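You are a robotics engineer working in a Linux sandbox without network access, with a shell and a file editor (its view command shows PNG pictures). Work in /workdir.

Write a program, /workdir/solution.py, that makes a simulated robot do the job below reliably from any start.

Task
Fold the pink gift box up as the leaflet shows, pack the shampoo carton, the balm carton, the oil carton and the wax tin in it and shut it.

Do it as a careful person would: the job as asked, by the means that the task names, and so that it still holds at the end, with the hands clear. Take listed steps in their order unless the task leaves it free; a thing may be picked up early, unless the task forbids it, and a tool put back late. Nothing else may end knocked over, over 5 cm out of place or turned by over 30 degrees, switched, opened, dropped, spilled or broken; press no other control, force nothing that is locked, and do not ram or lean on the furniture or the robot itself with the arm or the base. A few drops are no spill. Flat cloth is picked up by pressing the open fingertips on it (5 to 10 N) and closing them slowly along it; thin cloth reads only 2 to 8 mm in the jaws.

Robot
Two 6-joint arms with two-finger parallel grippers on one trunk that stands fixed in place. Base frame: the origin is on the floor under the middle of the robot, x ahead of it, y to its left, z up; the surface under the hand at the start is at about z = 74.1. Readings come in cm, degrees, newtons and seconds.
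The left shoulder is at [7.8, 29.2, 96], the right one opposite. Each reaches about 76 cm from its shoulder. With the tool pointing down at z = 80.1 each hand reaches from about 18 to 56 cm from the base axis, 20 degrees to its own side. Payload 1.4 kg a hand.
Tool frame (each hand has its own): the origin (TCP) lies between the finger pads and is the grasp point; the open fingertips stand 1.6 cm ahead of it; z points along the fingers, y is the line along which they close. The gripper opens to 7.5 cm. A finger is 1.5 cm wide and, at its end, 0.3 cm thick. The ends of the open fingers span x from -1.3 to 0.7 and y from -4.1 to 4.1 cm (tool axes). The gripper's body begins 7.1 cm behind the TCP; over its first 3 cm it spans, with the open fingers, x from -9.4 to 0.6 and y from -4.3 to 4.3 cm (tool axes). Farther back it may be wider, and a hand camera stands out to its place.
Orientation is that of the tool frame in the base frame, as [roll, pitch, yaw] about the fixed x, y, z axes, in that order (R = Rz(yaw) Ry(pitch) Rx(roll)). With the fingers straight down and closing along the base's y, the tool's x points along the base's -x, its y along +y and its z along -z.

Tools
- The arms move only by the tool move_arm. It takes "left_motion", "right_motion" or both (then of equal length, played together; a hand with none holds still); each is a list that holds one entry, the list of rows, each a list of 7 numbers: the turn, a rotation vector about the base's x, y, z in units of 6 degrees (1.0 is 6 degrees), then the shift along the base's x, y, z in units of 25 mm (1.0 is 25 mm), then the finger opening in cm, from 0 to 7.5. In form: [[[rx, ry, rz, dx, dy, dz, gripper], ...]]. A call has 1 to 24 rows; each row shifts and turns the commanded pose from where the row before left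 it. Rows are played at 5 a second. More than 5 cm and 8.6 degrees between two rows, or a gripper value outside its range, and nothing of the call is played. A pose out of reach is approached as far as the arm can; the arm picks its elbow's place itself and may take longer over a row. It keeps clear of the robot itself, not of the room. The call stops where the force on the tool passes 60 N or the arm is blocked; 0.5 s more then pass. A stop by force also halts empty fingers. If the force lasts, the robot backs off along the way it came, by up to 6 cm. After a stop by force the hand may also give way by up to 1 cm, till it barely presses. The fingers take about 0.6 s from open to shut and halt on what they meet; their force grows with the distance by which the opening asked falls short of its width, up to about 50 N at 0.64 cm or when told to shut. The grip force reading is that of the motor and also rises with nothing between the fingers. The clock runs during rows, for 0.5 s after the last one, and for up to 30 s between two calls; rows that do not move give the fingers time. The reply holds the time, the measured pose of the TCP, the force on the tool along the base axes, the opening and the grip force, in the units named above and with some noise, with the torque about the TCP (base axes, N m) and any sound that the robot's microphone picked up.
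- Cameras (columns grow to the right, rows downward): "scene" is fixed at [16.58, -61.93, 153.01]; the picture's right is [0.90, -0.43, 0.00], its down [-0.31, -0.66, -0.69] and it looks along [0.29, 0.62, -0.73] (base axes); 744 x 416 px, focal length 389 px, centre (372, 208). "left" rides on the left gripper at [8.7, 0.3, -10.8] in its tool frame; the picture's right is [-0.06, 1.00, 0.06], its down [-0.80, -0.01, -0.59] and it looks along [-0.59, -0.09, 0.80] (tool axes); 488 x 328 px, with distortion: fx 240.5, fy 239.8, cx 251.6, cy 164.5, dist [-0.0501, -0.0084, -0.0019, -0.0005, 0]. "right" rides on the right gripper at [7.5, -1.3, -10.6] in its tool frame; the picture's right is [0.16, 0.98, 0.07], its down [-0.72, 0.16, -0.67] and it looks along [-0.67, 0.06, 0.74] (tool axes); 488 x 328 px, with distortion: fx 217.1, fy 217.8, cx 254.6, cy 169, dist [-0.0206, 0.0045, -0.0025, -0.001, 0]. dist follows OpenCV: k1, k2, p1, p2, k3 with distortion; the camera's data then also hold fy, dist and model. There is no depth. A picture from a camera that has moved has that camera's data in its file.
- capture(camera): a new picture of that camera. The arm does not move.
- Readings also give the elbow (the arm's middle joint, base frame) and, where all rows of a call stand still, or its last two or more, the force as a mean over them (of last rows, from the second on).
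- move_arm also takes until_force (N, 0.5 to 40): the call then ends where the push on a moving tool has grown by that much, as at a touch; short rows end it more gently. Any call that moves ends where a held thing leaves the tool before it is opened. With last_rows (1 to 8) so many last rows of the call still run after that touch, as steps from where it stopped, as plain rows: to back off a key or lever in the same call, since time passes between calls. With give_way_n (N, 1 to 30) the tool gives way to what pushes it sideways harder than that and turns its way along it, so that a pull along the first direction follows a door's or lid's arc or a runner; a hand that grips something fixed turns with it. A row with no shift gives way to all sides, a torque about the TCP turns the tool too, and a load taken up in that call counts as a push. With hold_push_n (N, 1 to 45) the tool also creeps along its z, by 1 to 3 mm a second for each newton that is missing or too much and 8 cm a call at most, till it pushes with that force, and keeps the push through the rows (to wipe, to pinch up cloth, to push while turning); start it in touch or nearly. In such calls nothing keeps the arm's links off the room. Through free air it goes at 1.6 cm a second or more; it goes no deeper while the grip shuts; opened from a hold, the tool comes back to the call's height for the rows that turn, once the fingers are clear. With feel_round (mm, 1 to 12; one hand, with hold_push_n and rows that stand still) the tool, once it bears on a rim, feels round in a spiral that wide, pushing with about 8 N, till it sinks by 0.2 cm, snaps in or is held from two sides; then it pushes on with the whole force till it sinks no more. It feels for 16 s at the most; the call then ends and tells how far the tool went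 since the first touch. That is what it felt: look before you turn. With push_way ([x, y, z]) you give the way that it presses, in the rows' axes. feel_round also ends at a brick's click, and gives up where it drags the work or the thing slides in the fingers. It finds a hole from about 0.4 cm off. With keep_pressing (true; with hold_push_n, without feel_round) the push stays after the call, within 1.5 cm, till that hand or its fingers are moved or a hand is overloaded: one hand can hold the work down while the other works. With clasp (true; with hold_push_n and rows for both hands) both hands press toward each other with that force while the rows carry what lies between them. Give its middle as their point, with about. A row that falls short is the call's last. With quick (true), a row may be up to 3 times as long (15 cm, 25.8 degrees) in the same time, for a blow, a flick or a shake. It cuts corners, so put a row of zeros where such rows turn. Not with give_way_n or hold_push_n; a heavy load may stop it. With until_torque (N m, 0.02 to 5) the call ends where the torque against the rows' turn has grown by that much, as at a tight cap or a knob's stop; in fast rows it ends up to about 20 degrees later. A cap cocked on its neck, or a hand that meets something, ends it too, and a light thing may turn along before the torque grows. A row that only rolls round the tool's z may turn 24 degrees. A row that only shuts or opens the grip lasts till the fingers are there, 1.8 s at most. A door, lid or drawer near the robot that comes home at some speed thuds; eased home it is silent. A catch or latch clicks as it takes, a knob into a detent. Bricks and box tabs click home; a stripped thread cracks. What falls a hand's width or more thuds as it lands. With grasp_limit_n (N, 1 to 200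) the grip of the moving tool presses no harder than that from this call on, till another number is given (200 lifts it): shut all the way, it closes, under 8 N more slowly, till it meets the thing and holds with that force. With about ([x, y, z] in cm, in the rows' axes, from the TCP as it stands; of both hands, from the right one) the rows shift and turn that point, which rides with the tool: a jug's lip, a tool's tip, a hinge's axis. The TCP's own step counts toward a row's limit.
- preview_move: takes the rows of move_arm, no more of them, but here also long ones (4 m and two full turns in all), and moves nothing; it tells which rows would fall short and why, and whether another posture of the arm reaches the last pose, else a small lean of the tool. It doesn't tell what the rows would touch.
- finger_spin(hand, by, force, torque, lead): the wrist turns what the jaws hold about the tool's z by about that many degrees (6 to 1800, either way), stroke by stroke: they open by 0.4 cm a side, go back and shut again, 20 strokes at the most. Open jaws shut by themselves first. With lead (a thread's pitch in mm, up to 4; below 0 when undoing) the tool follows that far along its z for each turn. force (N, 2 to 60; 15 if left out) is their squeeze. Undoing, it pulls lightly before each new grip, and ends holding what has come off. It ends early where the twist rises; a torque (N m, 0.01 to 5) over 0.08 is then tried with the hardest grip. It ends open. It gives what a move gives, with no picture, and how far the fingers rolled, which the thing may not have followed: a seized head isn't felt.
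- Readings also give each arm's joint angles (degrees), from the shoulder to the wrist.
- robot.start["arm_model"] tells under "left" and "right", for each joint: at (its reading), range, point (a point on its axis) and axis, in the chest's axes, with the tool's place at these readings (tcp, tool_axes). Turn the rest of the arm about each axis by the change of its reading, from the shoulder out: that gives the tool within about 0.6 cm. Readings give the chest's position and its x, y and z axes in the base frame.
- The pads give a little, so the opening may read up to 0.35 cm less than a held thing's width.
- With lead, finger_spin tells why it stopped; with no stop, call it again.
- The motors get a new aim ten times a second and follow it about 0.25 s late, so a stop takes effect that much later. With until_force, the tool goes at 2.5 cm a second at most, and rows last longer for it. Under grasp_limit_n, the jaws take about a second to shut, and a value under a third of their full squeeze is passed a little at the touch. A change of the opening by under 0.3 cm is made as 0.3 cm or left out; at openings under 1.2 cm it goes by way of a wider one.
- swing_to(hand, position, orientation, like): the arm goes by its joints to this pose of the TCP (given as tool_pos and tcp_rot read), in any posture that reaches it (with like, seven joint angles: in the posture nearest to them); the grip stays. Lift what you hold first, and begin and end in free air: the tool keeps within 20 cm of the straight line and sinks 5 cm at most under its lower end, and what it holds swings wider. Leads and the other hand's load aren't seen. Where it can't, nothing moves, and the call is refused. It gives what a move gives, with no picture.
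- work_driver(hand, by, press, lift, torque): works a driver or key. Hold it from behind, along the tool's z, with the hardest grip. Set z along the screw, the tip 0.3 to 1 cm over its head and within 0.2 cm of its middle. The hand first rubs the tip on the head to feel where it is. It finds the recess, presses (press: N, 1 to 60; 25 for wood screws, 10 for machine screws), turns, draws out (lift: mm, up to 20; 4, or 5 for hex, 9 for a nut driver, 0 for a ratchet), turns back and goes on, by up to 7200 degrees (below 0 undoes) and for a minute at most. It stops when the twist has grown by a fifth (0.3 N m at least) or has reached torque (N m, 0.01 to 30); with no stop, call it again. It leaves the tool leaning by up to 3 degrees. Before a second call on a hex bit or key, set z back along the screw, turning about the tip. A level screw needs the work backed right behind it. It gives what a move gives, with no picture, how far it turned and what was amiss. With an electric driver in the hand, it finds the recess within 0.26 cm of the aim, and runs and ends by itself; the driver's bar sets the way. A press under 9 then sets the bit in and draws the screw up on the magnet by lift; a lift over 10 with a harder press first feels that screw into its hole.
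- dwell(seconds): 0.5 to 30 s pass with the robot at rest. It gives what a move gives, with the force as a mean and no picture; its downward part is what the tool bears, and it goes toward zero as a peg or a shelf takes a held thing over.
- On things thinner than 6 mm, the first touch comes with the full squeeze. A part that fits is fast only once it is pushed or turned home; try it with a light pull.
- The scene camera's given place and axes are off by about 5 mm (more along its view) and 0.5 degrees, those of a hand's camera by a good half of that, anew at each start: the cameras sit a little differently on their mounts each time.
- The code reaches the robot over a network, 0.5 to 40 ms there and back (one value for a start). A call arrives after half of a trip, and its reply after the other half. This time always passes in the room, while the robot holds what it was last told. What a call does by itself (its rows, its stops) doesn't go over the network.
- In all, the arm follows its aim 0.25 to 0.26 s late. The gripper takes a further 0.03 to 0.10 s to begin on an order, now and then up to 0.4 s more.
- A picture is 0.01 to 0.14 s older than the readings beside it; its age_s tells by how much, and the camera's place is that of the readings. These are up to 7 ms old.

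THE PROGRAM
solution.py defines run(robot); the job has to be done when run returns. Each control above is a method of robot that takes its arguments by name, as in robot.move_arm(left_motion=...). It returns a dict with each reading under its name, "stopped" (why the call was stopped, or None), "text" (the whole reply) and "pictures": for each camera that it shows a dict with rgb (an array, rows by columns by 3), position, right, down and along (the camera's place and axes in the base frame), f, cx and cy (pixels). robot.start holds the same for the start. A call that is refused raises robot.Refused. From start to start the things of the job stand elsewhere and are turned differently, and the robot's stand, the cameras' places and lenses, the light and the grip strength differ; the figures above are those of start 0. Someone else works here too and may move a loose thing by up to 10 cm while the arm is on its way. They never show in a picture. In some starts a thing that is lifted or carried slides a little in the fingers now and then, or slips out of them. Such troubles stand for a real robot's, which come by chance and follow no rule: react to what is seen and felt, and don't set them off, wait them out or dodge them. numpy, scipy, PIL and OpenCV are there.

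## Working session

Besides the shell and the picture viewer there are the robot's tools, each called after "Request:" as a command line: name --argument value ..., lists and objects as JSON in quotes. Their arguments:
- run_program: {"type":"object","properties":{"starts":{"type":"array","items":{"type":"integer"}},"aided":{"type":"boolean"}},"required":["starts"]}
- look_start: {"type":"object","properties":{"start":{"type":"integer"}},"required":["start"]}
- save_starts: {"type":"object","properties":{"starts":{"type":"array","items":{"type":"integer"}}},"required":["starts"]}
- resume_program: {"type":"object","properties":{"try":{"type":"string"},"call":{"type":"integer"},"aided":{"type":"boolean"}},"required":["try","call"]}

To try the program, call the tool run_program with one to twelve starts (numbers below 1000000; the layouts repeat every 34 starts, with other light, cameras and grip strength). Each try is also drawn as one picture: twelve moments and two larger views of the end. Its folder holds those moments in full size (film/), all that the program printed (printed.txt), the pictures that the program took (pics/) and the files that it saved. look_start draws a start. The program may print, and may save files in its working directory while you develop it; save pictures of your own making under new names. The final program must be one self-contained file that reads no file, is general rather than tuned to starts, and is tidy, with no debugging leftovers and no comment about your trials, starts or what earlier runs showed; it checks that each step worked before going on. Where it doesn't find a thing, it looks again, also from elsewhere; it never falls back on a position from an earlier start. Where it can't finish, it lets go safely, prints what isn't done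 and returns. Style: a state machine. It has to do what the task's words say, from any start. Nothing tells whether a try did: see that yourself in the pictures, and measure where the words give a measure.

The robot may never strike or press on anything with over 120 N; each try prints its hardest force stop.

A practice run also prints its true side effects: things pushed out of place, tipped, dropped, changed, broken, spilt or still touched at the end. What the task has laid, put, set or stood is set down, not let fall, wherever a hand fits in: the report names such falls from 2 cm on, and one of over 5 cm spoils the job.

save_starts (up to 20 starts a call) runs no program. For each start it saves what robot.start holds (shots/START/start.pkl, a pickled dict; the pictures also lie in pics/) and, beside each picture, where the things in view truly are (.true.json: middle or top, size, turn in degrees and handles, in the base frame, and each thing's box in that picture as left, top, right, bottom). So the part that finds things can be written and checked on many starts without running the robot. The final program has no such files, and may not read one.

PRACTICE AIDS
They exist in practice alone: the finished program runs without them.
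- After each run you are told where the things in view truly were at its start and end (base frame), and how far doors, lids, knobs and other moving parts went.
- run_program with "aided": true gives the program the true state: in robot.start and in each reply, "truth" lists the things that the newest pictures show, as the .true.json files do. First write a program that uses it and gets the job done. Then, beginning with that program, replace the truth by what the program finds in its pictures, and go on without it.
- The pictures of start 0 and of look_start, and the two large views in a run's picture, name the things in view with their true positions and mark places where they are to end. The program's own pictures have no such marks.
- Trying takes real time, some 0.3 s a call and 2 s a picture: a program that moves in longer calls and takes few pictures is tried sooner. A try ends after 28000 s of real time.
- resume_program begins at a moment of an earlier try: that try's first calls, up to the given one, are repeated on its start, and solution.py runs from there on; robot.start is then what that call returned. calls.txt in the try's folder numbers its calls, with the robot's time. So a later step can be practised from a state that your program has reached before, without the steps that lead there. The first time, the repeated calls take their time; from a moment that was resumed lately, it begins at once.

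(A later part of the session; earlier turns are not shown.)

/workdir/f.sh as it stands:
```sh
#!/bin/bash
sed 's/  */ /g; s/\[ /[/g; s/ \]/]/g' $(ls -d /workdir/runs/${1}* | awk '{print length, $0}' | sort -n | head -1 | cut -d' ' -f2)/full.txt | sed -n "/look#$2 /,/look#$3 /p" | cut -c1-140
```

```bash
cd /workdir && cat dev/lk.py dev/off.py; cat src/c_view.py; python3 dev/lk.py 105_start6 17
```

```text
exec(open('/workdir/dev/t2.py').read())
def looks(run): return pickle.load(open(min(glob.glob(f'/workdir/runs/{run}*/looks.pkl'),key=len),'rb'))
def wof(l,after=True):
    W=World(l['mounts']);W.x=(l['x1'] if after else l['x']).copy();W.P=l['P'].copy()
    if len(W.x)==60: W.x=np.r_[W.x,np.zeros(12)];W.P=np.pad(W.P,(0,12));W.P[60:,60:]=np.eye(12)*1e-4
    return W
if __name__=="__main__" and len(sys.argv)>2:
    L=looks(sys.argv[1]);ims=[]
    for a in sys.argv[2:]:
        i=int(a.rstrip('lrsp'));cams=a[len(str(i)):]
        for d in L[i]['views']:
            if d['camera'][0] in cams or not cams.strip('p'):
                v=unslim(d);im=v.rgb.astype(np.uint8) if 'p' in cams else draw(wof(L[i]),v)
                if v.camera=='scene':
                    c=v.project(v.T,L[i]['x'][:3]+(0,4,3)).astype(int);x0=int(np.clip(c[0]-122,0,744-244));y0=int(np.clip(c[1]-82,0,416-164))
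                    im=cv2.resize(v.rgb.astype(np.uint8),None,fx=2,fy=2,interpolation=cv2.INTER_CUBIC) if 'p' in cams else draw(wof(L[i]),v,scale=2);im=im[2*y0:2*y0+328,2*x0:2*x0+488]
                ims.append(lab(im,f'{i}{v.camera[0]}'))
    mont(ims,3)
exec(open('/workdir/dev/lk.py').read().split("\nif __name__")[0])
def job_at(run,i):
    d=min(glob.glob(f'/workdir/runs/{run}*'),key=len)
    d=pickle.loads(pickle.load(open(d+'/looks.pkl','rb'))[i]['ck']) if isinstance(i,int) else pickle.load(open(d+f'/ck_{i}.pkl','rb'))
    rig=Job.__new__(Job); rig.__dict__.update(d["rig"]); rig.world=World(None); rig.world.__dict__.update(d["world"]); rig.arms={}
    rig.world.goods={n: Good(*g) for n,g in d["goods"].items()}; rig.world.packed={n: Good(*g) for n,g in d["packed"].items()}
    for h in HANDS:
        a=rig.arms[h]=Arm.__new__(Arm); a.__dict__.update(d["arms"][h]); a.world,a.carried=rig.world,a.carried and Good(*a.carried)
    rig.truth=d
    return rig
def short(s): return None if s is None else tuple(np.round(x,1).tolist() if isinstance(x,(float,tuple)) else x for x in s[1:])


# ---------------------------------------------------------------- pictures

Tint = namedtuple("Tint", "hue spread palest deepest")
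PINK = Tint(-12, 28, 0.15, 0.6)
CELL = 0.5
GRID = np.stack(np.meshgrid(np.arange(0, 95, CELL), np.arange(-65, 65, CELL), [0.0]), -1)[:, :, 0]
TRUNK = (GRID[..., 0] < 19) & (abs(GRID[..., 1]) < 40)   # where the robot's own foot shows


def sample(image, px):
    px = np.asarray(px, np.float32)
    return cv2.remap(image, px[..., 0], px[..., 1], cv2.INTER_LINEAR, borderMode=cv2.BORDER_REPLICATE)


class View:
    """One picture with its lens. T is the camera's pose as given; World.eye corrects it."""

    def __init__(self, camera, picture, gains=1):
        self.camera = camera
        self.rgb = cv2.GaussianBlur(np.float32(np.asarray(picture["rgb"], float) * gains), (0, 0), 0.7)
        self.size = np.array(self.rgb.shape[1::-1])
        u, _, vt = np.linalg.svd(np.column_stack([picture["right"], picture["down"], picture["along"]]))
        self.T = pose(u @ vt, picture["position"])
        self.f = np.array([picture["f"], picture.get("fy") or picture["f"]], float)
        self.centre = np.array([picture["cx"], picture["cy"]], float) - 0.5
        self.dist = np.zeros(5) if picture.get("dist") is None else np.asarray(picture["dist"], float)
        red, green, blue = cv2.split(self.rgb)
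        self.pink = red - green - np.maximum(0, green - blue)
        self.bright = self.rgb.max(2)
        self.free = np.ones(self.pink.shape, np.uint8)
        self.read = self.bend = None

    def lens(self, P):
        """Pixels of points given in the camera's axes."""
        z = np.maximum(P[..., 2], 0.5)
        x, y = P[..., 0] / z, P[..., 1] / z
        k1, k2, p1, p2, k3 = self.dist
        r = np.minimum(x * x + y * y, 2.6)
        gain = 1 + r * (k1 + r * (k2 + r * k3))
        a, b = np.clip(x, -1.6, 1.6), np.clip(y, -1.6, 1.6)
        u = x * gain + 2 * p1 * a * b + p2 * (r + 2 * a * a)
        v = y * gain + p1 * (r + 2 * b * b) + 2 * p2 * a * b
        return np.stack([u, v], -1) * self.f + self.centre

    def project(self, eye, points):
        return self.lens(apply(inv(eye), points))

    def rays(self, eye, px):
        lens = np.array([(self.f[0], 0, self.centre[0]), (0, self.f[1], self.centre[1]), (0, 0, 1)])
        flat = cv2.undistortPoints(np.asarray(px, float).reshape(-1, 1, 2), lens, self.dist)[:, 0]
        return flat @ eye[:3, :2].T + eye[:3, 2]

    def on_plane(self, eye, px, z):
        """Where the rays through these pixels meet a level plane."""
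        rays = self.rays(eye, px)
        return eye[:3, 3] + rays * (z - eye[2, 3]) / np.minimum(rays[:, 2:], -0.05)

    def tinted(self, tint):
        """Mask of the pixels that have this tint."""
        hue, saturation, value = cv2.split(cv2.cvtColor(self.rgb, cv2.COLOR_RGB2HSV))
        return np.uint8((abs(wrap(hue - tint.hue)) < tint.spread) & (saturation > tint.palest)
                        & (saturation < tint.deepest) & (saturation * value > 9))

    def glare(self):
        """Mask of the pixels that are washed out, and those next to them."""
        washed = (self.bright > 1.35 * np.median(self.bright[::4, ::4])) & (self.rgb.min(2) > 0.78 * self.bright)
        return cv2.dilate(np.uint8(washed), np.ones((5, 5)))

    def table_pixels(self, eye, z):
        """For each cell of the table's grid: its pixel, and whether the picture shows it."""
        cells = GRID + z * EZ
        px = self.project(eye, cells)
        return px, self.shows(px) & (apply(inv(eye), cells)[..., 2] > 3)

    def grey_gains(self, eye, z):
        """The gains of red, green and blue that make the table grey."""
        px, seen = self.table_pixels(eye, z)
        colours = sample(self.rgb, px)[seen & (abs(GRID[..., 0] - 46) < 17) & (abs(GRID[..., 1]) < 45)] + 1
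        colours = colours[colours[:, 1] > 0.6 * np.median(colours[:, 1])]
        grey = np.median(colours[np.argsort(colours[:, 0] / colours[:, 1])[len(colours) // 10:len(colours) // 3]], 0)
        return grey.mean() / grey

    def shows(self, px):
        """Whether these pixels lie in the picture with no arm in front."""
        ij = np.clip(np.rint(px), 0, self.size - 1).astype(int)
        return ((px > 3) & (px < self.size - 4)).all(-1) & (self.free[ij[..., 1], ij[..., 0]] > 0)

    def hide_balls(self, eye, places, radii):
        ring = rot(EZ, np.arange(0, 360, 45))[:, :, 0]
        for p, r in zip(apply(inv(eye), places), radii):
            if p[2] > r:
                across = unit(np.cross(EY, p))
                self.hide(self.lens(p + r * ring[:, :2] @ [across, np.cross(unit(p), across)]))

    def hide(self, px):
        cv2.fillConvexPoly(self.free, cv2.convexHull(np.clip(px, -3000, 3000).astype(np.int32)), 0)


def likeness(view, eye, foldings):
    """For each folding of the box: how well its panels cover the pink, each with one shade."""
    pitch = 2 if view.camera == "scene" else 5
    px = np.mgrid[:view.size[0]:pitch, :view.size[1]:pitch].reshape(2, -1).T
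    rays, middle = view.rays(eye, px), apply(foldings[0]["floor"], (0, 7, 4)) - eye[:3, 3]
    near = view.shows(px) & (norm(np.cross(rays, middle)) < 28 * norm(rays))
    (columns, rows), targets = px[near].T, eye[:3, 3] + rays[near]
    pink, shade = view.tinted(PINK)[rows, columns], 1.5 * np.log(view.bright[rows, columns] + 10)
    moving = [name for name in NAMES if name == "floor" or not np.allclose(foldings[0][name], foldings[-1][name])]
    depths, scores = np.vstack([hits(foldings[0], eye[:3, 3], targets), np.full(len(pink), 1e3)]), []
    for poses in foldings:
        depths[[NAMES.index(name) for name in moving]] = hits({name: poses[name] for name in moving}, eye[:3, 3], targets)
        seen = depths.argmin(0)
        shades = np.bincount(seen, shade * pink) / np.maximum(np.bincount(seen, pink), 1)
        misfit = np.where(seen < len(NAMES), np.where(pink, np.minimum((shade - shades[seen]) ** 2, 0.7), 1), pink)
        scores.append(-0.6 * pitch * misfit.sum())
    return np.array(scores)


Edges = namedtuple("Edges", "panel place px normal length scored")


def visible_edges(view, eye, poses):
    """The edge samples at which this view should show pink giving way to something else, or a scored line."""
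    T = np.array([poses[name] for name in NAMES])[EDGE_PANEL]
    R, origin = T[:, :3, :3], eye[:3, 3]
    middle = np.einsum("nij,nj->ni", R, EDGE_PLACE) + T[:, :3, 3]
    out = np.einsum("nij,nj->ni", R, EDGE_OUT)
    facing = ((origin - middle) * R[:, :, 2]).sum(1) / norm(origin - middle)
    face = R[:, :, 2] * np.sign(facing)[:, None]
    place = middle + MID * face
    px = view.project(eye, place)
    along = view.project(eye, place + 0.6 * np.cross(face, out)) - px
    length = norm(along) + 1e-6
    normal = along[:, ::-1] * (-1, 1) / length[:, None]
    depth = apply(inv(eye), place)[:, 2]
    k = np.flatnonzero((depth > 3) & (abs(facing) > 0.12) & view.shows(px))
    k = k[(1 - hits(poses, origin, place[k]).min(0)) * depth[k] < 0.3]
    beyond = place[k] + (2.5 * depth[k] / view.f[0])[:, None] * normal[k] @ eye[:3, :2].T
    cut_width = ((view.project(eye, place[k] - BOARD * face[k]) - px[k]) * normal[k]).sum(1)
    past = hits(poses, origin, beyond).min(0)
    scored = ~EDGE_CUT[k] & (facing[k] > 0.3) & (abs(1 - past) * depth[k] < 0.6) & (view.camera != "scene")
    shown = np.isinf(past) | scored | (EDGE_CUT[k] & (cut_width > 1.4))
    k = k[shown]
    return Edges(EDGE_PANEL[k], place[k], px[k], normal[k], length[k] * np.where(scored[shown], 0.5, 1), scored[shown])


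def find_edges(view, edges, reach):
    """How far along each normal the nearest drop in pink, or dark line, lies (pixels), and whether there is one."""
    far = int(2 * np.max(reach)) + 4
    steps = np.arange(-far, far + 1)
    lines = edges.px[:, None] + steps[None, :, None] * edges.normal[:, None]
    pink = sample(view.pink, lines)
    level = max(np.percentile(pink.max(1), 65), 15)
    pink = np.minimum(pink, 1.3 * level) / level
    drop = pink[:, :-2] - pink[:, 2:]
    shade = np.pad(np.log(sample(view.bright, lines) + 10), ((0, 0), (2, 2)), "edge")
    groove = np.minimum(shade[:, :-6], shade[:, 6:]) - shade[:, 3:-3]
    drop[edges.scored] = 0.5 * np.tanh(10 * groove[edges.scored])
    score = drop * view.shows(lines[:, 1:-1]) * np.exp(-0.5 * (steps[1:-1] / (np.reshape(reach, (-1, 1)) + 1)) ** 2)
    score[:, 1:-1] *= (drop[:, 1:-1] >= drop[:, 2:]) & (drop[:, 1:-1] >= drop[:, :-2]) & (drop[:, 1:-1] > 0.17)
    i, j = np.arange(len(drop)), score[:, 2:-2].argmax(1) + 2
    a, b, c = drop[i, j - 1], drop[i, j], drop[i, j + 1]
    return steps[j + 1] + np.clip(0.5 * (c - a) / np.maximum(2 * b - a - c, 1e-3), -0.5, 0.5), score[i, j] > 0
```

View /workdir/v/a.png

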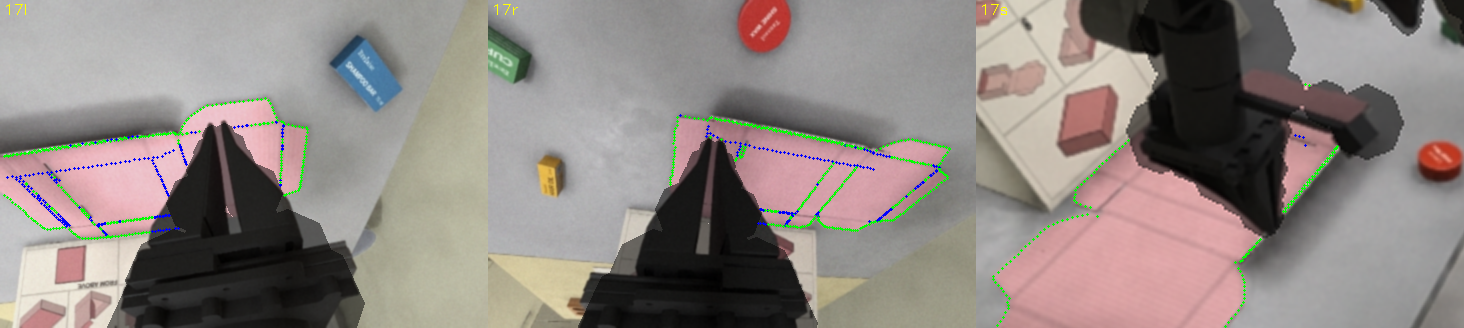

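```bash
cd /workdir && for s in 1 17 5; do echo "== $s"; grep -n -B7 -A1 "passed its limit" runs/105_start$s/full.txt | sed 's/  */ /g; s/\[ /[/g' | cut -c1-210; done
```

```text
== 1
184- ratchet right side+ -6 90 19 4.7 172
185- r [4.6 -6. 0.9] m [-0.1 -0. -0.2] F [-1 -1 0] g7.5/0 
186- r [4.7 -6. 1.1] m [-0. -0. -0.] F [-1 -1 1] g7.5/0 
187- r [4.7 -5.8 0.7] m [0. 0.2 0.4] F [1 2 -25] g7.4/0 
188- r [4.5 -6. 0.5] m [-0.2 0. 0.2] F [1 0 -24] g6.2/0 s+=70
189- r [4.3 -5.9 0.5] m [-0.5 0.1 0.2] F [-1 -1 -25] g4.6/0 s+=97
190- r [4.8 -5.9 0.7] m [0.1 0.1 0.4] F [0 0 -24] g4.6/0 s+=108
191: >> stopped in row 12 (right hand): the force on the tool passed its limit at 60 N (the readings are from after the stop); the commanded pose is now the measured one
192- r [6.5 -5.7 1.4] m [0.7 0.3 0.9] F [-1 -1 -4] g2.3/1 s+=83 box=45.2,-5.3,-29,t0
== 17
151- l [-6.8 0.1 1. ] m [0. 0.1 -0.1] F [0 -2 -1] g7.5/0 
152- l [-6.9 0.1 0.9] m [-0.1 0.1 -0.2] F [0 0 0] g7.5/0 
153- l [-6.8 -0. 0.9] m [0. -0. -0.2] F [0 0 0] g7.5/0 
154- l [-6.8 -0.3 0.6] m [-0. -0.3 0.3] F [-3 -2 -28] g7.5/0 
155- l [-7. -0.3 0.6] m [-0.2 -0.3 0.3] F [0 -1 -25] g6.9/22 
156- l [-7. -0.1 0.7] m [-0.2 -0.1 0.4] F [3 0 -24] g6.6/8 s-=35
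157- l [-6.9 0. 0.8] m [-0.1 0. 0.5] F [3 -2 -23] g6.1/7 s-=57
158: >> stopped in row 2 (left hand): the force on the tool passed its limit at 60 N (the readings are from after the stop); the commanded pose is now the measured one
159- l [-6.6 0.2 0.5] m [0.2 0.2 0.2] F [-1 1 1] g5.5/0 s-=24 s+=86 box=39.9,2.0,9,t0
== 5
882- look#96 c955 lrs 0.85 [-0.3 -0.1 0.1 0.3] 
883- r [1.9 -9.7 1. ] m [-0.1 -0.1 -0. ] F [0 0 0] g0.2/0 
884- r [1.9 -9.7 1. ] m [-0.1 -0.1 -0. ] F [1 0 0] g0.2/0 
885- r [1.9 -9.7 0.9] m [-0.1 -0. -0.1] F [0 0 -1] g0.2/0 
886- r [2.1 -9. 0.4] m [0.1 -0.2 0.2] F [2 2 -10] g0.2/0 
887- raise_lid left back 0 -90 35 lid 28.2
888- l [0.4 33.2 6.2] m [0.4 0.6 -1.4] F [0 0 2] g0.3/0 
889: >> stopped in row 6 (left hand): the force on the tool passed its limit at 60 N (the readings are from after the stop); the commanded pose is now the measured one
890- l [0.3 32.8 0.7] m [0.3 0.2 -0.1] F [0 -1 0] g0.3/0 
```

```bash
cd /workdir && sed -n 282,369p src/g_fold.py
```

```text
        """Places between the arms, so far behind the table's edge at least, to which the box could be brought."""
        world, berths = self.world, []
        square = world.x[3] + wrap(heading(world.table[:, 0]) - world.x[3], 180)
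        yaws = square + np.arange(-28, 29, 14) if self.handles() else [world.x[3]]
        for depth, aside, yaw in itertools.product(np.arange(least, 22, 3), range(-16, 17, 8), yaws):
            x = (world.table[:3, 3] @ world.table[:3, 0] + depth - aside * world.table[1, 0]) / world.table[0, 0]
            if 33 < x and (x < 41 or depth < 17):
                berths.append(np.array([x, aside, yaw]))
        return sorted(berths, key=lambda place: norm((place - world.x[World.PLACE]) * (1, 1, 0.3)))

    def better_berth(self, plan, best, least, fair):
        """A place for the box at which the plan beats this score, or None."""
        berth = None
        for place in self.berths(least):
            toll, met = self.toll(place), [good.name for good, _ in self.pushed(self.track(place))]
            if toll < -best:
                with self.world.box_at(place), self.world.without(met):
                    best, berth = max((best, berth), (plan()[0] - toll, place), key=lambda pair: pair[0])
            if berth is not None and best > fair + 0.5:
                break
        return berth

    def arrange(self, plan, least=7.0, fair=-3.0):
        """The best plan, after moving goods or the box if the plan is less than fair as they stand."""
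        for moves_left in range(5, -1, -1):
            found, brink = plan(), 5 * max(least - 1.5 - self.inland(self.world.x[:3]), 0)
            if found[0] - brink >= fair or not moves_left:
                break
            if not self.clear_for(plan, max(fair + brink - 2, found[0] + 1.5)):
                berth = self.better_berth(plan, found[0] - brink + 1, least, fair)
                if berth is None:
                    break
                self.move_box(berth)
        if found[1] is None:
            raise Setback("the hands have no room for the next step")
        return found[1:]

    def slide(self, place):
        """Presses lightly on the flat blank and slides it to this place (x, y, yaw)."""
        world, options = self.world, []
        for _, cost, hand, _, hold in self.holds([(x, y) for x in (0, -4, 4, -7, 7) for y in (6, 0)], grip=2.0, force=8):
            with world.box_at(place):
                room = self.room(hand, [hold.step(-11 * EZ), hold.step().raised(7)], (), self.standing())[0]
            if room > -1:
                options.append((cost - self.comfort(room), hand, [hold.step(), hold.step().raised(7)], hold))
        hold = self.best(self.rank(options, self.loose(), self.standing()))[1]
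        if hold is None:
            return self.slide(self.halfway(place))
        self.alone(hold.hand, hold.step())
        self.look_again([hold.hand, "scene"])
        self.press(hold, 8)
        pull = 2.5 * unit(np.append(place[:2] - world.x[:2], 0))
        world.x[:2] = place[:2]
        self.arms[hold.hand].go(hold.step(pull - 8 * EZ), speed=0.7, rest=1)
        world.loosen_box(1, 8)
        self.release(hold)
        self.look()

    def halfway(self, place):
        here = self.world.x[World.PLACE]
        if norm(place - here) < 6:
            raise Setback("no hand can move the box")
        return (here + place) / 2

    def handles(self):
        """The walls that stand, and by which the box can be drawn."""
        return [name for name in (*SIDES, "front") if abs(self.world.angle(name) - 90) < 16]

    def drag(self, place):
        """Takes the box by a wall and draws it to this place (x, y, yaw)."""
        world, here, options = self.world, self.world.x[World.PLACE], []
        for cost, s in itertools.chain(*[self.stances(name, (0, -4, 4)) for name in self.handles()]):
            with world.box_at(place):
                room = self.room(s.hand, [s.astride(7, 3.5), s.astride(2.8, 3.5)], (), self.standing())[0]
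            if room > -1:
                options.append((cost - self.comfort(room), s.hand, [s.astride(7, 3.5), s.astride(2.8, 3.5)], s))
        stance = self.best(self.rank(options, self.loose(), self.standing()))[1]
        if stance is None:
            return self.drag(self.halfway(place))
        arm = self.arms[stance.hand]
        self.alone(stance.hand, stance.astride(7, 3.5))
        self.look_again([stance.hand, "scene"])
        arm.settle(stance.astride(5.8, 3.5))
        arm.go(stance.astride(2.8, 3.5), stance.astride(2.8, 0), speed=0.6, rest=2, grasp_limit_n=35)
        grasp, path = inv(arm.place()) @ world.box(), []
        for between in np.linspace(world.x[World.PLACE], place, 5):
            with world.box_at(between):
                path.append(stance.astride(3.0, 0))
```

```bash
cd /workdir && ./f.sh 105_start20 58 63 | cut -c1-150; echo ......; ./f.sh 105_start20 83 86 | cut -c1-150
```

```text
 look#58 c615 rs 0.90 [-0.1 -0.3 -0.1 0.4] 
 r [-9.3 -0.1 5.9] m [-0.1 -0.1 0.1] F [0 0 -1] g3.6/0 
 r [-9.4 -0. 2.6] m [-0.1 -0. -0.2] F [-1 -1 0] g0.2/30 
 r [-8.8 1.9 2.9] m [-0.1 0.1 -0.1] F [0 2 1] g0.2/30 box=38.8,0.5,-7,t1
 r [-9.4 -0. 2.8] m [-0. 0. -0.1] F [1 1 0] g0.2/31 
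 r [-9.4 0. 2.8] m [0. 0. -0.] F [1 1 0] g3.5/0 
 r [-9.2 0.2 7.4] m [0.2 0.2 -0.1] F [0 0 -1] g3.5/0 
 look#59 c624 lrs 0.92 [-0.2 -0.3 -0.1 -0.1] 
 r [-2.2 -3.2 7.5] m [-0.1 -0.2 -0.] F [0 1 0] g3.2/0 
 l [-0.2 34.1 7.6] m [-0.2 0.1 0.] F [1 0 0] g0.3/0 
 look#60 c629 lrs 0.81 [-0.1 -0.3 -0.1 -0.1] 
 press right [-3.0, -3.0, 0.3] 180 -20 3.0 14
 r [-2.9 -2.9 1.9] m [0.1 0.1 0.6] F [0 2 -4] g3.2/0 
 r [-2.9 -2.8 1.9] m [0.1 0.2 0.6] F [1 0 -5] g3.2/0 
 r [-2.8 -2.7 1.9] m [0.2 0.3 0.6] F [0 1 -7] g3.2/0 
 r [-3. -2.7 1.4] m [-0. 0.3 1.1] F [-1 1 -28] g3.2/0 
 raise_lid left back 0 -90 20 flap 32
 l [-0.2 33.4 7.7] m [-0.2 0.4 0.2] F [-1 -1 0] g0.3/0 
 l [0.1 33.2 1.6] m [0.1 0.3 0.5] F [0 0 -1] g0.3/0 
 l [-0.1 33.1 1.4] m [-0.1 0.2 0.4] F [-1 -1 0] g0.3/0 
 l [-0.2 33. 1.3] m [-0.2 0.1 0.3] F [0 -1 1] g0.3/0 
 l [-0.3 33.1 0.4] m [-0.3 0.1 -0.1] F [1 -1 -4] g0.3/0 
 l [-1.4 21.4 15.1] m [-1.4 -0.1 0.2] F [-3 -2 2] g0.3/0 
 l [-1.3 14.3 4.1] m [-1.3 -0.2 1.1] F [0 0 0] g0.3/0 
 l [-1.8 5.3 8.5] m [-1.8 -1.6 1.6] F [1 -1 0] g0.3/0 s-=91
 look#61 c645 lrs 0.67 [-0.2 -0.3 -0.1 -0.3] lid:14/0 back:4/0
 l [-0.5 32. 10.6] m [-0.5 -0.1 0.1] F [2 2 -1] g0.3/0 
 look#62 c650 lrs 0.77 [-0.2 -0.3 -0.1 -0.2] lid:-2/0 back:2/0
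 l [-0.8 32.1 10.7] m [-0.5 -0. 0.] F [1 1 0] g0.3/0 
 r [-1.8 -2.5 2.3] m [0.1 0.1 0.1] F [1 2 -3] g3.2/1 
 r [-1.8 -2.7 6.4] m [0. -0.3 -1.1] F [0 0 0] g3.2/0 
 look#63 c656 lrs 0.78 [-0.2 -0.3 -0.1 -0.2] lid:-2/0 back:2/0
......
 look#83 c795 lrs 0.87 [-0.2 -0.2 -0.1 -0.4] 
 cpu 15
== raise_back
 r [-2.3 -2.9 7.2] m [-0.2 0.1 -0.3] F [-2 -2 0] g3.0/0 
 l [-0. 34.2 7.5] m [-0. 0.1 -0.1] F [0 -1 1] g0.2/0 
 look#84 c801 lrs 0.87 [-0.1 -0.2 -0. -0.4] 
 press right [-3.0, -3.0, 0.3] 180 -20 3.0 14
 r [-2.9 -2.7 2.1] m [0.1 0.3 0.8] F [2 1 -6] g3.0/0 
 r [-2.9 -2.6 2.1] m [0.1 0.4 0.8] F [1 1 -9] g3.0/0 
 r [-2.9 -2.6 2.] m [0.1 0.4 0.8] F [2 1 -11] g3.0/0 
 r [-3.2 -2.7 1.4] m [-0.2 0.3 1.1] F [1 1 -32] g3.0/0 
 raise_lid left back 0 -90 20 flap 32
 l [-0. 31.5 7.7] m [-0. 0.1 0.1] F [-3 -2 0] g0.2/0 
 l [-0.2 31.4 5.7] m [-0.2 -0. -0.1] F [0 0 0] g0.2/0 
 l [-0.2 31.4 5.7] m [-0.2 -0. -0.2] F [1 1 0] g0.2/0 
 l [-0.1 31.3 5.7] m [-0.1 -0.1 -0.2] F [1 1 0] g0.2/0 
 l [-0.1 31.6 4.5] m [-0.1 0.2 -0.8] F [-2 -2 2] g0.2/0 
 l [0.1 22. 14.1] m [0.1 0.6 0.1] F [0 -2 0] g0.2/0 lid=43 back=9
 l [0.2 15.1 3.] m [0.2 0.6 -0.] F [0 -2 -1] g0.2/0 back=7
 >> the right forearm leant on something, up to 6 N
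 l [0.7 8.2 7.5] m [0.7 1.3 0.7] F [0 -9 -4] g0.1/0 lid=2 back=91
 look#85 c817 lrs 0.80 [-0.2 -0.3 -0. 0.3] lid:6/2 back:88/91
 >> the right forearm leant on something, up to 6 N
 l [0. 32.1 10.7] m [0. -0.1 0.2] F [2 1 0] g0.2/0 lid=18 back=44 flap=50
 look#86 c822 lrs 0.83 [-0.2 -0.3 -0. 0.2] lid:19/18 back:44/44
```

```bash
cd /workdir && python3 dev/lk.py 105_start20 60 61; ./f.sh 105_start20 54 58 | cut -c1-150 | grep -v "^ [lr] .*/[0-9]* $"; grep -n "flap=" runs/105_start20/full.txt | cut -c1-140 | head -20
```

```text
 look#54 c561 lrs 0.91 [-0.1 -0.2 -0.1 0.4] front:87/89 rim:72/81 inner:72/98
CK fold_front c561 t=749 s-=89 be-=93 fe-=90 front=89 be+=96 s+=89 rim=81 inner=98 fe+=90 box=38.7,0.7,7,t0
 cpu 29
== raise_back
 crack left flap 0 -90 4 3.8 2.7
 look#55 c565 l 0.96 [-0.1 -0.2 -0.1 0.3] 
 l [-0.4 24.9 0.] m [0.1 -0. 0.1] F [2 -9 -36] g7.1/13 flap=4
 l [-0.4 24.9 0.1] m [0. 0. 0.] F [2 -9 -36] g7.1/14 flap=8
 l [-0.4 24.8 0.1] m [0. -0.1 -0.] F [2 -10 -39] g7.1/13 flap=11
 l [-0.4 24.8 0.1] m [-0. -0. 0.] F [1 -9 -35] g7.1/12 flap=15
 l [-0.4 24.8 0.1] m [0. -0. 0.] F [3 -8 -35] g7.0/13 flap=18
 l [-0.4 24.8 0.1] m [0. 0. 0.] F [2 -9 -36] g7.0/14 flap=22
 l [-0.4 24.9 0.1] m [-0. 0. -0.] F [0 -9 -36] g6.9/11 flap=26
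 l [-0.4 24.9 0.1] m [0. -0. 0.] F [2 -8 -38] g6.9/14 flap=30
 l [-0.4 24.9 0.1] m [0. -0. 0.] F [0 -8 -34] g6.8/14 flap=34
 l [-0.3 24.9 0.2] m [0. -0. 0.] F [1 -10 -34] g6.7/12 flap=38
 l [-0.2 25. 0.4] m [0.2 0. 0.2] F [-1 -7 -34] g6.5/11 flap=42
 l [-0.2 25.5 0.6] m [-0. 0.4 0.2] F [0 -1 -23] g7.4/0 flap=16
 look#56 c594 ls 0.94 [-0.2 -0.2 -0.1 0.4] flap:17/16
 ratchet left flap 0 -90 4 3.8 100
 l [0. 25. 0.4] m [0. 0.1 0.1] F [2 -2 -25] g6.2/8 flap=45
 l [0.1 25.1 0.4] m [0.1 0.3 0.1] F [-1 -3 -20] g4.8/1 flap=79
 l [0.1 25.3 0.3] m [0.1 0.4 0.1] F [1 -4 -24] g3.4/0 flap=99
 l [0.1 26. 0.7] m [0.1 0.9 0.3] F [1 -7 -24] g2.9/0 flap=108
 l [0.1 25.7 0.6] m [0.1 0.9 0.3] F [0 -2 -23] g3.5/0 flap=98
 l [0.1 25.7 0.5] m [0.1 0.8 0.2] F [-1 0 -23] g7.4/0 flap=57
 look#57 c610 ls 0.90 [-0.1 -0.3 -0.1 0.5] flap:53/57
 drag [38.8 0. -7.5]
 look#58 c615 rs 0.90 [-0.1 -0.3 -0.1 0.4] 
540:  l [-0.4 24.9  0. ] m [ 0.1 -0.   0.1] F [  2  -9 -36] g7.1/13 flap=4
541:  l [-0.4 24.9  0.1] m [0. 0. 0.] F [  2  -9 -36] g7.1/14 flap=8
542:  l [-0.4 24.8  0.1] m [ 0.  -0.1 -0. ] F [  2 -10 -39] g7.1/13 flap=11
543:  l [-0.4 24.8  0.1] m [-0. -0.  0.] F [  1  -9 -35] g7.1/12 flap=15
544:  l [-0.4 24.8  0.1] m [ 0. -0.  0.] F [  3  -8 -35] g7.0/13 flap=18
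545:  l [-0.4 24.8  0.1] m [0. 0. 0.] F [  2  -9 -36] g7.0/14 flap=22
546:  l [-0.4 24.9  0.1] m [-0.  0. -0.] F [  0  -9 -36] g6.9/11 flap=26
547:  l [-0.4 24.9  0.1] m [ 0. -0.  0.] F [  2  -8 -38] g6.9/14 flap=30
548:  l [-0.4 24.9  0.1] m [ 0. -0.  0.] F [  0  -8 -34] g6.8/14 flap=34
549:  l [-0.3 24.9  0.2] m [ 0. -0.  0.] F [  1 -10 -34] g6.7/12 flap=38
550:  l [-0.2 25.   0.4] m [0.2 0.  0.2] F [ -1  -7 -34] g6.5/11 flap=42
551:  l [-0.2 25.5  0.6] m [-0.   0.4  0.2] F [  0  -1 -23] g7.4/0 flap=16
561:  l [ 0.  25.   0.4] m [0.  0.1 0.1] F [  2  -2 -25] g6.2/8 flap=45
562:  l [ 0.1 25.1  0.4] m [0.1 0.3 0.1] F [ -1  -3 -20] g4.8/1 flap=79
563:  l [ 0.1 25.3  0.3] m [0.1 0.4 0.1] F [  1  -4 -24] g3.4/0 flap=99
564:  l [ 0.1 26.   0.7] m [0.1 0.9 0.3] F [  1  -7 -24] g2.9/0 flap=108
565:  l [ 0.1 25.7  0.6] m [0.1 0.9 0.3] F [  0  -2 -23] g3.5/0 flap=98
566:  l [ 0.1 25.7  0.5] m [0.1 0.8 0.2] F [ -1   0 -23] g7.4/0 flap=57
684:  l [ 0.  22.2 14.6] m [ 0.   0.7 -0.2] F [ 1 -1  0] g0.1/0 lid=33 back=14 flap=74
688:  l [-0.2 32.1 10.4] m [-0.2 -0.  -0. ] F [1 2 0] g0.1/0 flap=57
```

View /workdir/v/a.png

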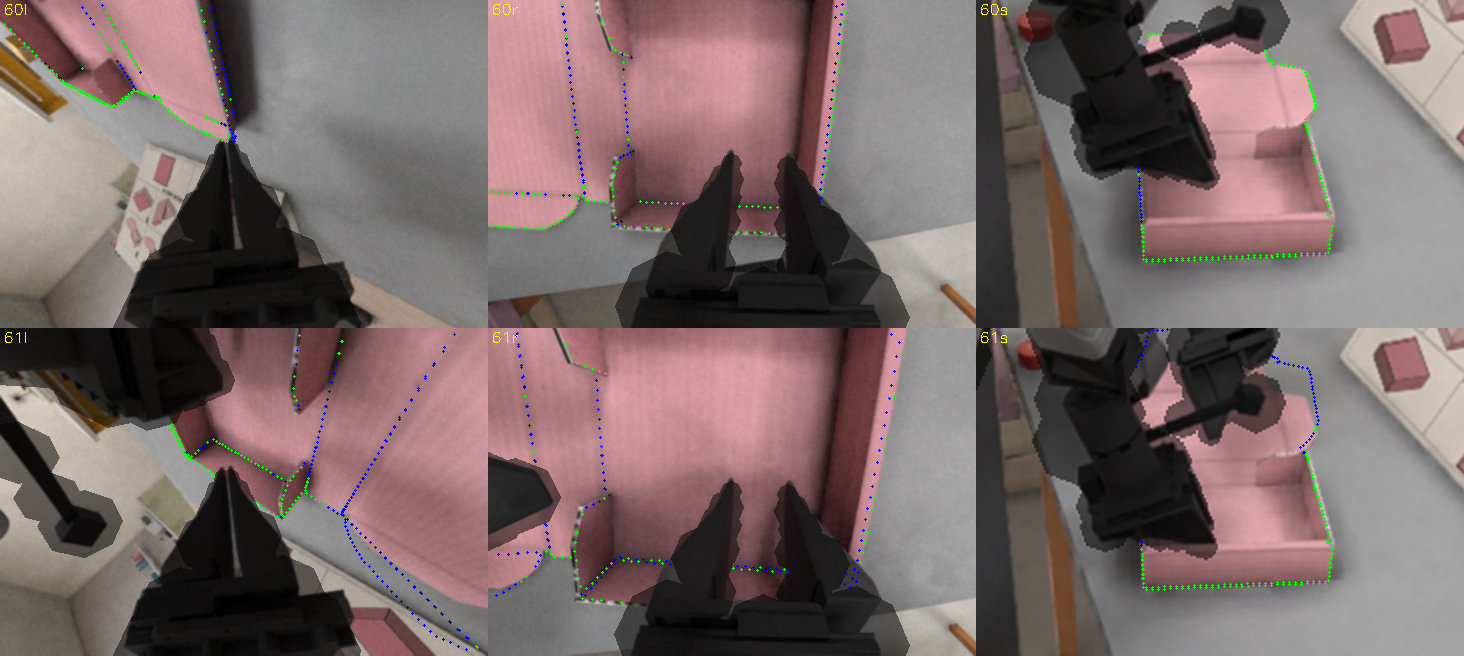

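```bash
cd /workdir && ./f.sh 105_start1 57 61 | cut -c1-150 | grep -v "^ [lr] .*/[0-9]* $"; echo ....;  ./f.sh 105_start1 63 66 | cut -c1-150 | grep -v "^ [lr] .*/[0-9]* $"; echo ....;  ./f.sh 105_start1 68 71 | cut -c1-150 | grep -v "^ [lr] .*/[0-9]* $"
```

```text
 look#57 c504 lrs 0.85 [-0.3 0.2 -0.2 -0.5] 
 look#58 c509 lrs 0.90 [-0.3 0.2 -0.2 -0.5] 
 press left [-3.0, 5.0, 0.3] 300 35 6.0 26
 look#59 c515 rs 0.89 [-0.2 0.3 -0.2 -0.5] inner:3/4 rim:2/3 front:1/0
 scoop_front right front 2 90 12
 r [1.9 -17.1 1.5] m [-0.1 -0.4 0.1] F [2 5 0] g2.9/2 inner=10 rim=10 front=4
 r [2. -16.8 2.4] m [-0. -0.6 -0.3] F [1 4 0] g2.9/1 inner=12 front=7
 r [2. -16.1 3.4] m [0. -0.3 0.] F [0 3 0] g2.9/2 inner=15 rim=15 front=12
 r [2. -15.3 4.4] m [0. -0.2 0.1] F [0 4 1] g2.9/2 inner=17 rim=17 front=18
 r [2. -14.1 5.6] m [0. 0.1 0.2] F [-1 4 1] g2.9/1 front=28
 r [2. -13.4 6.4] m [0. -0.3 0.] F [1 2 0] g2.9/1 inner=14 rim=14 front=38
 r [2. -11.9 7.4] m [0. 0.2 0.4] F [0 2 1] g2.9/1 front=52
 r [2. -10.5 8.] m [0. 0. 0.3] F [4 3 1] g2.9/1 inner=12 rim=12 front=63
 r [2.1 -9.1 8.3] m [0.1 -0.1 0.3] F [1 2 -1] g2.9/1 front=73
 r [2. -7.5 8.4] m [0. 0.2 0.4] F [2 2 0] g2.9/1 front=84
 curl_front right front 2 90 12
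 r [2.1 -11.5 3.6] m [0.1 0. 0.1] F [0 0 -1] g2.9/0 inner=7 rim=6 front=40
 r [2.2 -11.3 3.2] m [0.2 0. -0.] F [1 1 -1] g0.3/35 inner=3 rim=10 front=43
 r [2.3 -12. 2.6] m [0.3 -0.1 -0.] F [2 -2 -4] g0.3/35 rim=18 front=34
 r [2.3 -12.1 2.4] m [0.3 0.2 0.6] F [-2 -1 -4] g0.3/36 inner=5 rim=20 front=30
 r [2.3 -12.3 2.] m [0.3 0.1 0.4] F [-1 -1 -5] g0.3/35 rim=24 front=26
 r [2.3 -12.6 1.3] m [0.3 -0.1 0.1] F [-2 -1 -6] g0.3/35 rim=35 front=15
 r [2.2 -12.7 0.4] m [0.2 -0.1 0.] F [1 0 -6] g0.3/35 rim=45 front=5
 r [2.4 -12.5 0.4] m [0.4 0.2 0.3] F [2 3 -20] g0.3/38 inner=21 rim=96 front=0
 r [2.3 -11. 3.8] m [0.3 -0.3 -0.] F [2 1 0] g0.2/34 inner=6 rim=60 front=47
 r [2. -11.3 10.8] m [0. 0. 0.3] F [3 2 1] g3.5/0 inner=8 rim=50 front=23
 look#60 c545 rs 0.84 [-0.4 0.1 -0.2 -0.3] inner:26/8 rim:33/50 front:24/23
 roll_front right front 2 90 12
 r [1.9 -8.2 6.6] m [-0.1 0.5 0.7] F [0 1 1] g4.6/0 rim=65 front=61
 r [2. -9.5 3.9] m [0. 0.4 1.3] F [0 3 0] g4.1/1 inner=11 rim=69 front=68
 r [2. -9. 3.9] m [0. -0.5 0.7] F [1 2 1] g4.1/1 rim=65 front=77
 r [2.1 -8.5 4.1] m [0.1 -0.3 0.8] F [-1 3 1] g4.1/1 fe-=94 inner=9 rim=60 front=82
 r [2.1 -8. 3.8] m [0.1 0.3 1.1] F [0 3 -2] g4.7/0 fe-=106 inner=12 rim=58 s-=80 front=91 fe+=100
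 r [2.2 -7.9 3.7] m [0.2 0.4 1.2] F [1 4 -6] g4.0/0 fe-=109 inner=18 rim=67 s-=84 s+=85
 r [2.2 -7.8 3.7] m [0.2 0.5 1.5] F [2 6 -11] g3.3/4 rim=80 s-=90 s+=89
 r [2.3 -7.5 4.] m [0.3 0.8 2.] F [0 5 -12] g3.2/17 inner=22
 seat_front right front 2 90 12
 r [2.3 -7.9 4.3] m [0.3 0.5 3.4] F [2 3 -12] g3.1/11 inner=26 s-=92
 r [2.4 -6.5 5.4] m [0.1 -0.2 1.] F [-3 -1 0] g2.9/0 fe-=101 inner=15 rim=72 s-=86 fe+=96 s+=86
 r [2. -9.3 5.8] m [0. -0.4 0.5] F [3 2 1] g6.8/0 fe-=93 inner=11 rim=55 s-=78 front=61 fe+=93 s+=83
SETBACK the front wall did not roll over seat_front ['fold_front', 'f', 'seat_front']
 cpu 39
== recover
 r [1.9 -6.2 6.2] m [-0.2 -0.3 0.4] F [-2 -2 -1] g6.8/1 rim=52 front=57
 l [-2.7 5.1 0.7] m [0.1 0.1 0.] F [-1 1 -1] g7.5/0 front=54 box=48.0,-7.8,-7,t0
 r [1.7 -6.4 6.7] m [-0.2 -0.2 0.5] F [-2 -2 0] g7.5/0 rim=50 front=52
 look#61 c572 lrs 0.80 [-0.3 0.3 -0.1 -0.3] inner:33/11 rim:33/50 front:51/52
....
 look#63 c580 lrs 0.88 [-0.3 0.3 -0.1 -0.3] inner:33/11 rim:33/50
 cpu 10
== fold_front
 look#64 c585 lrs 0.86 [-0.3 0.3 -0.1 -0.3] inner:29/11 rim:31/50
 press left [-3.0, 5.0, 0.3] 300 35 6.0 26
 look#65 c593 rs 0.90 [-0.3 0.3 -0.1 -0.3] inner:26/11 rim:36/50 front:53/52
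 roll_front right front 0 90 4
 r [-0. -8.1 6.1] m [-0. 0.5 0.2] F [-1 1 0] g4.6/0 front=77
 r [0. -9.1 3.5] m [0. 0.8 0.8] F [1 2 -2] g4.0/0 fe-=99 rim=54 front=88
 r [0.2 -8.1 3.6] m [0.2 0.1 0.4] F [2 2 -2] g4.0/0 fe-=105 rim=56 s-=80 front=91 fe+=98
 r [0.3 -8. 3.4] m [0.3 0.3 0.7] F [1 6 -3] g4.7/0 fe-=107 inner=18 rim=61 s-=82
 r [0.3 -8. 3.4] m [0.3 0.3 1.] F [1 5 -8] g4.1/1 inner=23 rim=70 s-=87 fe+=100 s+=86
 r [0.4 -7.8 3.7] m [0.4 0.6 1.5] F [3 7 -10] g3.6/18 inner=35 rim=68 s-=89
 r [0.4 -7.5 3.8] m [0.4 0.8 1.8] F [4 6 -14] g3.3/17 fe-=105 inner=51 rim=59
 seat_front right front 0 90 4
 r [0.5 -7.9 4.1] m [0.5 0.4 3.2] F [3 3 -13] g3.1/3 fe-=102 inner=62 rim=56 fe+=98 s+=88
 r [0.5 -8. 4.1] m [0.5 0.4 3.] F [2 2 -10] g3.1/4 inner=59 rim=59
 r [0.5 -6.5 4.1] m [0.1 -0.1 0.] F [-1 2 1] g3.1/5 fe-=100 inner=55 rim=63 fe+=95
 r [0.4 -9.6 4.1] m [0.4 -0.7 0.1] F [2 2 0] g6.8/1 fe-=92 inner=30 rim=50 s-=78 front=70 fe+=91 s+=83
SETBACK the front wall did not roll over seat_front ['fold_front', 'f', 'seat_front']
 cpu 7
== recover
 l [-3. 5.1 0.7] m [0. 0. 0.1] F [0 0 0] g7.5/0 front=54 box=48.2,-6.6,-7,t0
 r [0.7 -6.4 4.1] m [0.2 0. 0.] F [2 1 0] g7.5/0 front=52
 look#66 c617 lrs 0.76 [-0.3 0.3 -0.1 -0.4] inner:36/30 rim:36/50 front:66/52
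....
 look#68 c625 lrs 0.85 [-0.3 0.3 -0.1 -0.2] inner:44/30 rim:38/50
 cpu 10
== fold_front
 look#69 c630 lrs 0.87 [-0.3 0.3 -0.1 -0.3] inner:44/30 rim:36/50
 press left [-3.0, 5.0, 0.3] 300 35 6.0 26
 look#70 c638 rs 0.93 [-0.3 0.3 -0.1 -0.2] inner:40/30 rim:43/50 front:53/52
 roll_front right front 0 90 4
 r [-0.3 -7.9 6.] m [-0.3 0.5 0.5] F [0 1 0] g4.6/0 rim=52 front=72
 r [-0.2 -9.2 3.6] m [-0.2 0.8 0.9] F [2 1 0] g4.0/0 inner=32 rim=55
 r [-0.1 -8.7 3.5] m [-0.1 -0.5 0.3] F [-2 0 0] g4.0/1 fe-=97 front=81
 r [-0.1 -8.1 3.2] m [-0.1 0.2 0.6] F [1 4 -3] g4.7/1 fe-=110 rim=51 s-=81 front=92 fe+=101
 r [0. -8. 3.5] m [0. 0.3 1.] F [-1 6 -8] g4.1/1 inner=42 s-=84 fe+=104
 r [0. -7.8 3.8] m [0. 0.5 1.6] F [4 7 -13] g3.6/19 fe-=108 inner=58 rim=44 s-=86 fe+=102
 r [0.1 -8.1 2.3] m [0.1 0.3 0.3] F [-3 4 -8] g2.5/4 fe-=93 inner=55 rim=92 s-=90 fe+=93 s+=90
 seat_front right front 0 90 4
 r [0.1 -8.3 1.2] m [0.1 0. 0.3] F [1 1 -4] g2.9/1 fe-=90 rim=96 front=88 fe+=90
 r [0.2 -8.3 1.2] m [0.2 0. 0.1] F [-1 -1 -1] g0.9/38 inner=108 rim=72 s-=88 front=90 s+=88
 r [0.2 -8.4 1.3] m [0.2 0.3 0.2] F [2 3 -7] g0.9/25 inner=104 rim=76
 >> heard: click, click
 r [0.2 -8.6 1.4] m [0.2 0.3 0.3] F [3 6 -7] g1.4/23 inner=100 rim=80
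 look#71 c662 lrs 0.92 [-0.2 0.3 -0.1 0.1] inner:83/99 rim:77/80 front:86/90
```

```bash
cd /workdir && for d in runs/079* runs/082* runs/089* runs/105*; do [ -f $d/full.txt ] || continue; a=$(grep "^CK fold_sides" $d/full.txt | grep -o " s[+-]=[0-9]*" | sort | tr -d '\n'); b=$(grep "^CK fold_ears" $d/full.txt | grep -o " \(s\|fe\|be\)[+-]=[0-9]*" | sort | tr -d '\n'); n=$(grep -c "SETBACK the front wall did not roll" $d/full.txt); echo "$(basename $d) $a | $b | $n"; done; grep -n "look#\|ratchet\|crack" runs/105_start1/full.txt | sed -n 8,34p | sed 's/  */ /g' | cut -c1-120
```

```text
079_start0  |  be+=91 be-=92 fe+=93 fe-=93 s+=80 s-=85 | 6
079_start1  |  | 0
079_start10  |  be+=92 be-=92 fe+=92 fe-=93 s+=85 s-=84 | 2
079_start11  |  be+=93 be-=92 fe+=92 fe-=92 s+=84 s-=88 | 0
079_start12  |  be+=93 be-=93 fe+=92 fe-=91 s+=86 s-=86 | 0
079_start4  |  be+=98 be-=92 fe+=93 fe-=92 s+=88 s-=84 | 0
079_start8  |  be+=90 be-=93 fe+=93 fe-=92 s+=84 s-=87 | 0
079_start9  |  be+=94 be-=92 fe+=92 fe-=92 s+=83 s-=82 | 0
082_start0  |  be+=97 be-=93 fe+=92 fe-=92 s+=84 s-=86 | 0
082_start1  |  | 0
082_start10  |  be+=93 be-=92 fe+=92 fe-=92 s+=84 s-=85 | 0
082_start16  |  be+=93 be-=92 fe+=94 fe-=92 s+=88 s-=86 | 0
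082_start19  |  be+=92 be-=93 fe+=90 fe-=92 s+=88 s-=85 | 0
082_start22  |  be+=96 be-=97 fe+=90 fe-=91 s+=85 s-=87 | 5
082_start6  |  | 0
082_start9  |  | 0
089_start1  |  | 0
089_start13  s+=88 s-=89 |  be+=93 be-=90 fe+=92 fe-=93 s+=89 s-=86 | 0
089_start15  |  | 0
089_start19  s+=87 s-=86 |  be+=92 be-=92 fe+=92 fe-=93 s+=87 s-=85 | 0
089_start22  s+=87 s-=88 |  be+=92 be-=94 fe+=91 fe-=93 s+=88 s-=86 | 0
089_start5  s+=88 s-=89 |  be+=93 be-=90 fe+=92 fe-=92 s+=86 s-=86 | 0
089_start6  s+=83 s-=81 |  be+=93 be-=92 fe+=93 fe-=92 s+=84 s-=82 | 1
089_start9  s+=85 s-=88 |  be+=93 be-=93 fe+=92 fe-=92 s+=85 s-=88 | 0
105_start1  s+=82 s-=77 |  be+=89 be-=92 fe+=92 fe-=92 s+=82 s-=78 | 2
105_start15  s+=83 s-=89 |  be+=93 be-=92 fe+=93 fe-=91 s+=83 s-=88 | 0
105_start17  s+=86 s-=88 |  be+=92 be-=91 fe+=93 fe-=90 s+=84 s-=85 | 0
105_start18  s+=86 s-=79 |  be+=90 be-=91 fe+=92 fe-=93 s+=84 s-=81 | 0
105_start20  s+=86 s-=84 |  be+=96 be-=93 fe+=93 fe-=90 s+=85 s-=84 | 0
105_start21  s+=87 s-=86 |  be+=94 be-=93 fe+=92 fe-=92 s+=85 s-=85 | 0
105_start5  s+=87 s-=91 |  be+=93 be-=92 fe+=92 fe-=92 s+=86 s-=87 | 0
105_start6  s+=1 s-=44 |  | 0
53: look#5 c66 rs 0.80 [-0.3 0.2 0. -0.6] s-:20/22
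54: ratchet right side- 6 -90 19 4.7 172
65: look#6 c79 rs 0.81 [-0.3 0.2 0. -0.9] s-:32/31
66: ratchet right side- 6 -90 19 4.7 172
76: look#7 c91 rs 0.82 [-0.4 0.2 0. -0. ] s-:37/37
77: ratchet right side- 6 -90 19 4.7 172
89: look#8 c105 rs 0.82 [-0.3 0.2 0. -0.3] s-:60/61
90: ratchet right side- 6 -90 19 4.7 172
101: look#9 c118 rs 0.77 [-0.4 0.1 -0. -0.3] fe-:0/-2 s-:85/76 be-:-2/-2
105: look#10 c122 rs 0.87 [-0.4 0.1 -0.1 -0.3] 
114: look#11 c133 lrs 0.81 [-0.4 0.2 -0.1 -0.1] 
116: look#12 c137 lrs 0.87 [-0.4 0.2 -0.1 -0.1] 
117: crack right side+ -6 90 19 4.7 2.7
119: look#13 c139 r 0.80 [-0.4 0.2 -0.1 -0.1] 
146: look#14 c168 rs 0.84 [-0.3 0.2 -0.1 -0.3] s+:11/14
147: ratchet right side+ -6 90 19 4.7 172
157: look#15 c180 rs 0.84 [-0.3 0.2 -0.1 -0.1] s+:21/26
158: ratchet right side+ -6 90 19 4.7 172
170: look#16 c194 rs 0.78 [-0.3 0.2 -0.1 -0.2] s+:31/32
171: ratchet right side+ -6 90 19 4.7 172
183: look#17 c208 rs 0.85 [-0.2 0.2 -0.1 0. ] s+:59/60
184: ratchet right side+ -6 90 19 4.7 172
203: look#18 c225 lrs 0.81 [-0.3 0.2 -0.1 0.3] fe+:-2/-1 be+:-3/-1 s+:72/71
206: look#19 c230 lrs 0.93 [-0.3 0.3 -0.1 0.3] fe+:-3/-1 be+:-2/-1 s+:73/71
207: look#20 c233 lrs 0.93 [-0.3 0.3 -0.1 0.4] 
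212: look#21 c238 lrs 0.82 [-0.3 0.3 -0.1 0.4] 
213: ratchet right side+ -6 90 4 4.7 172
```

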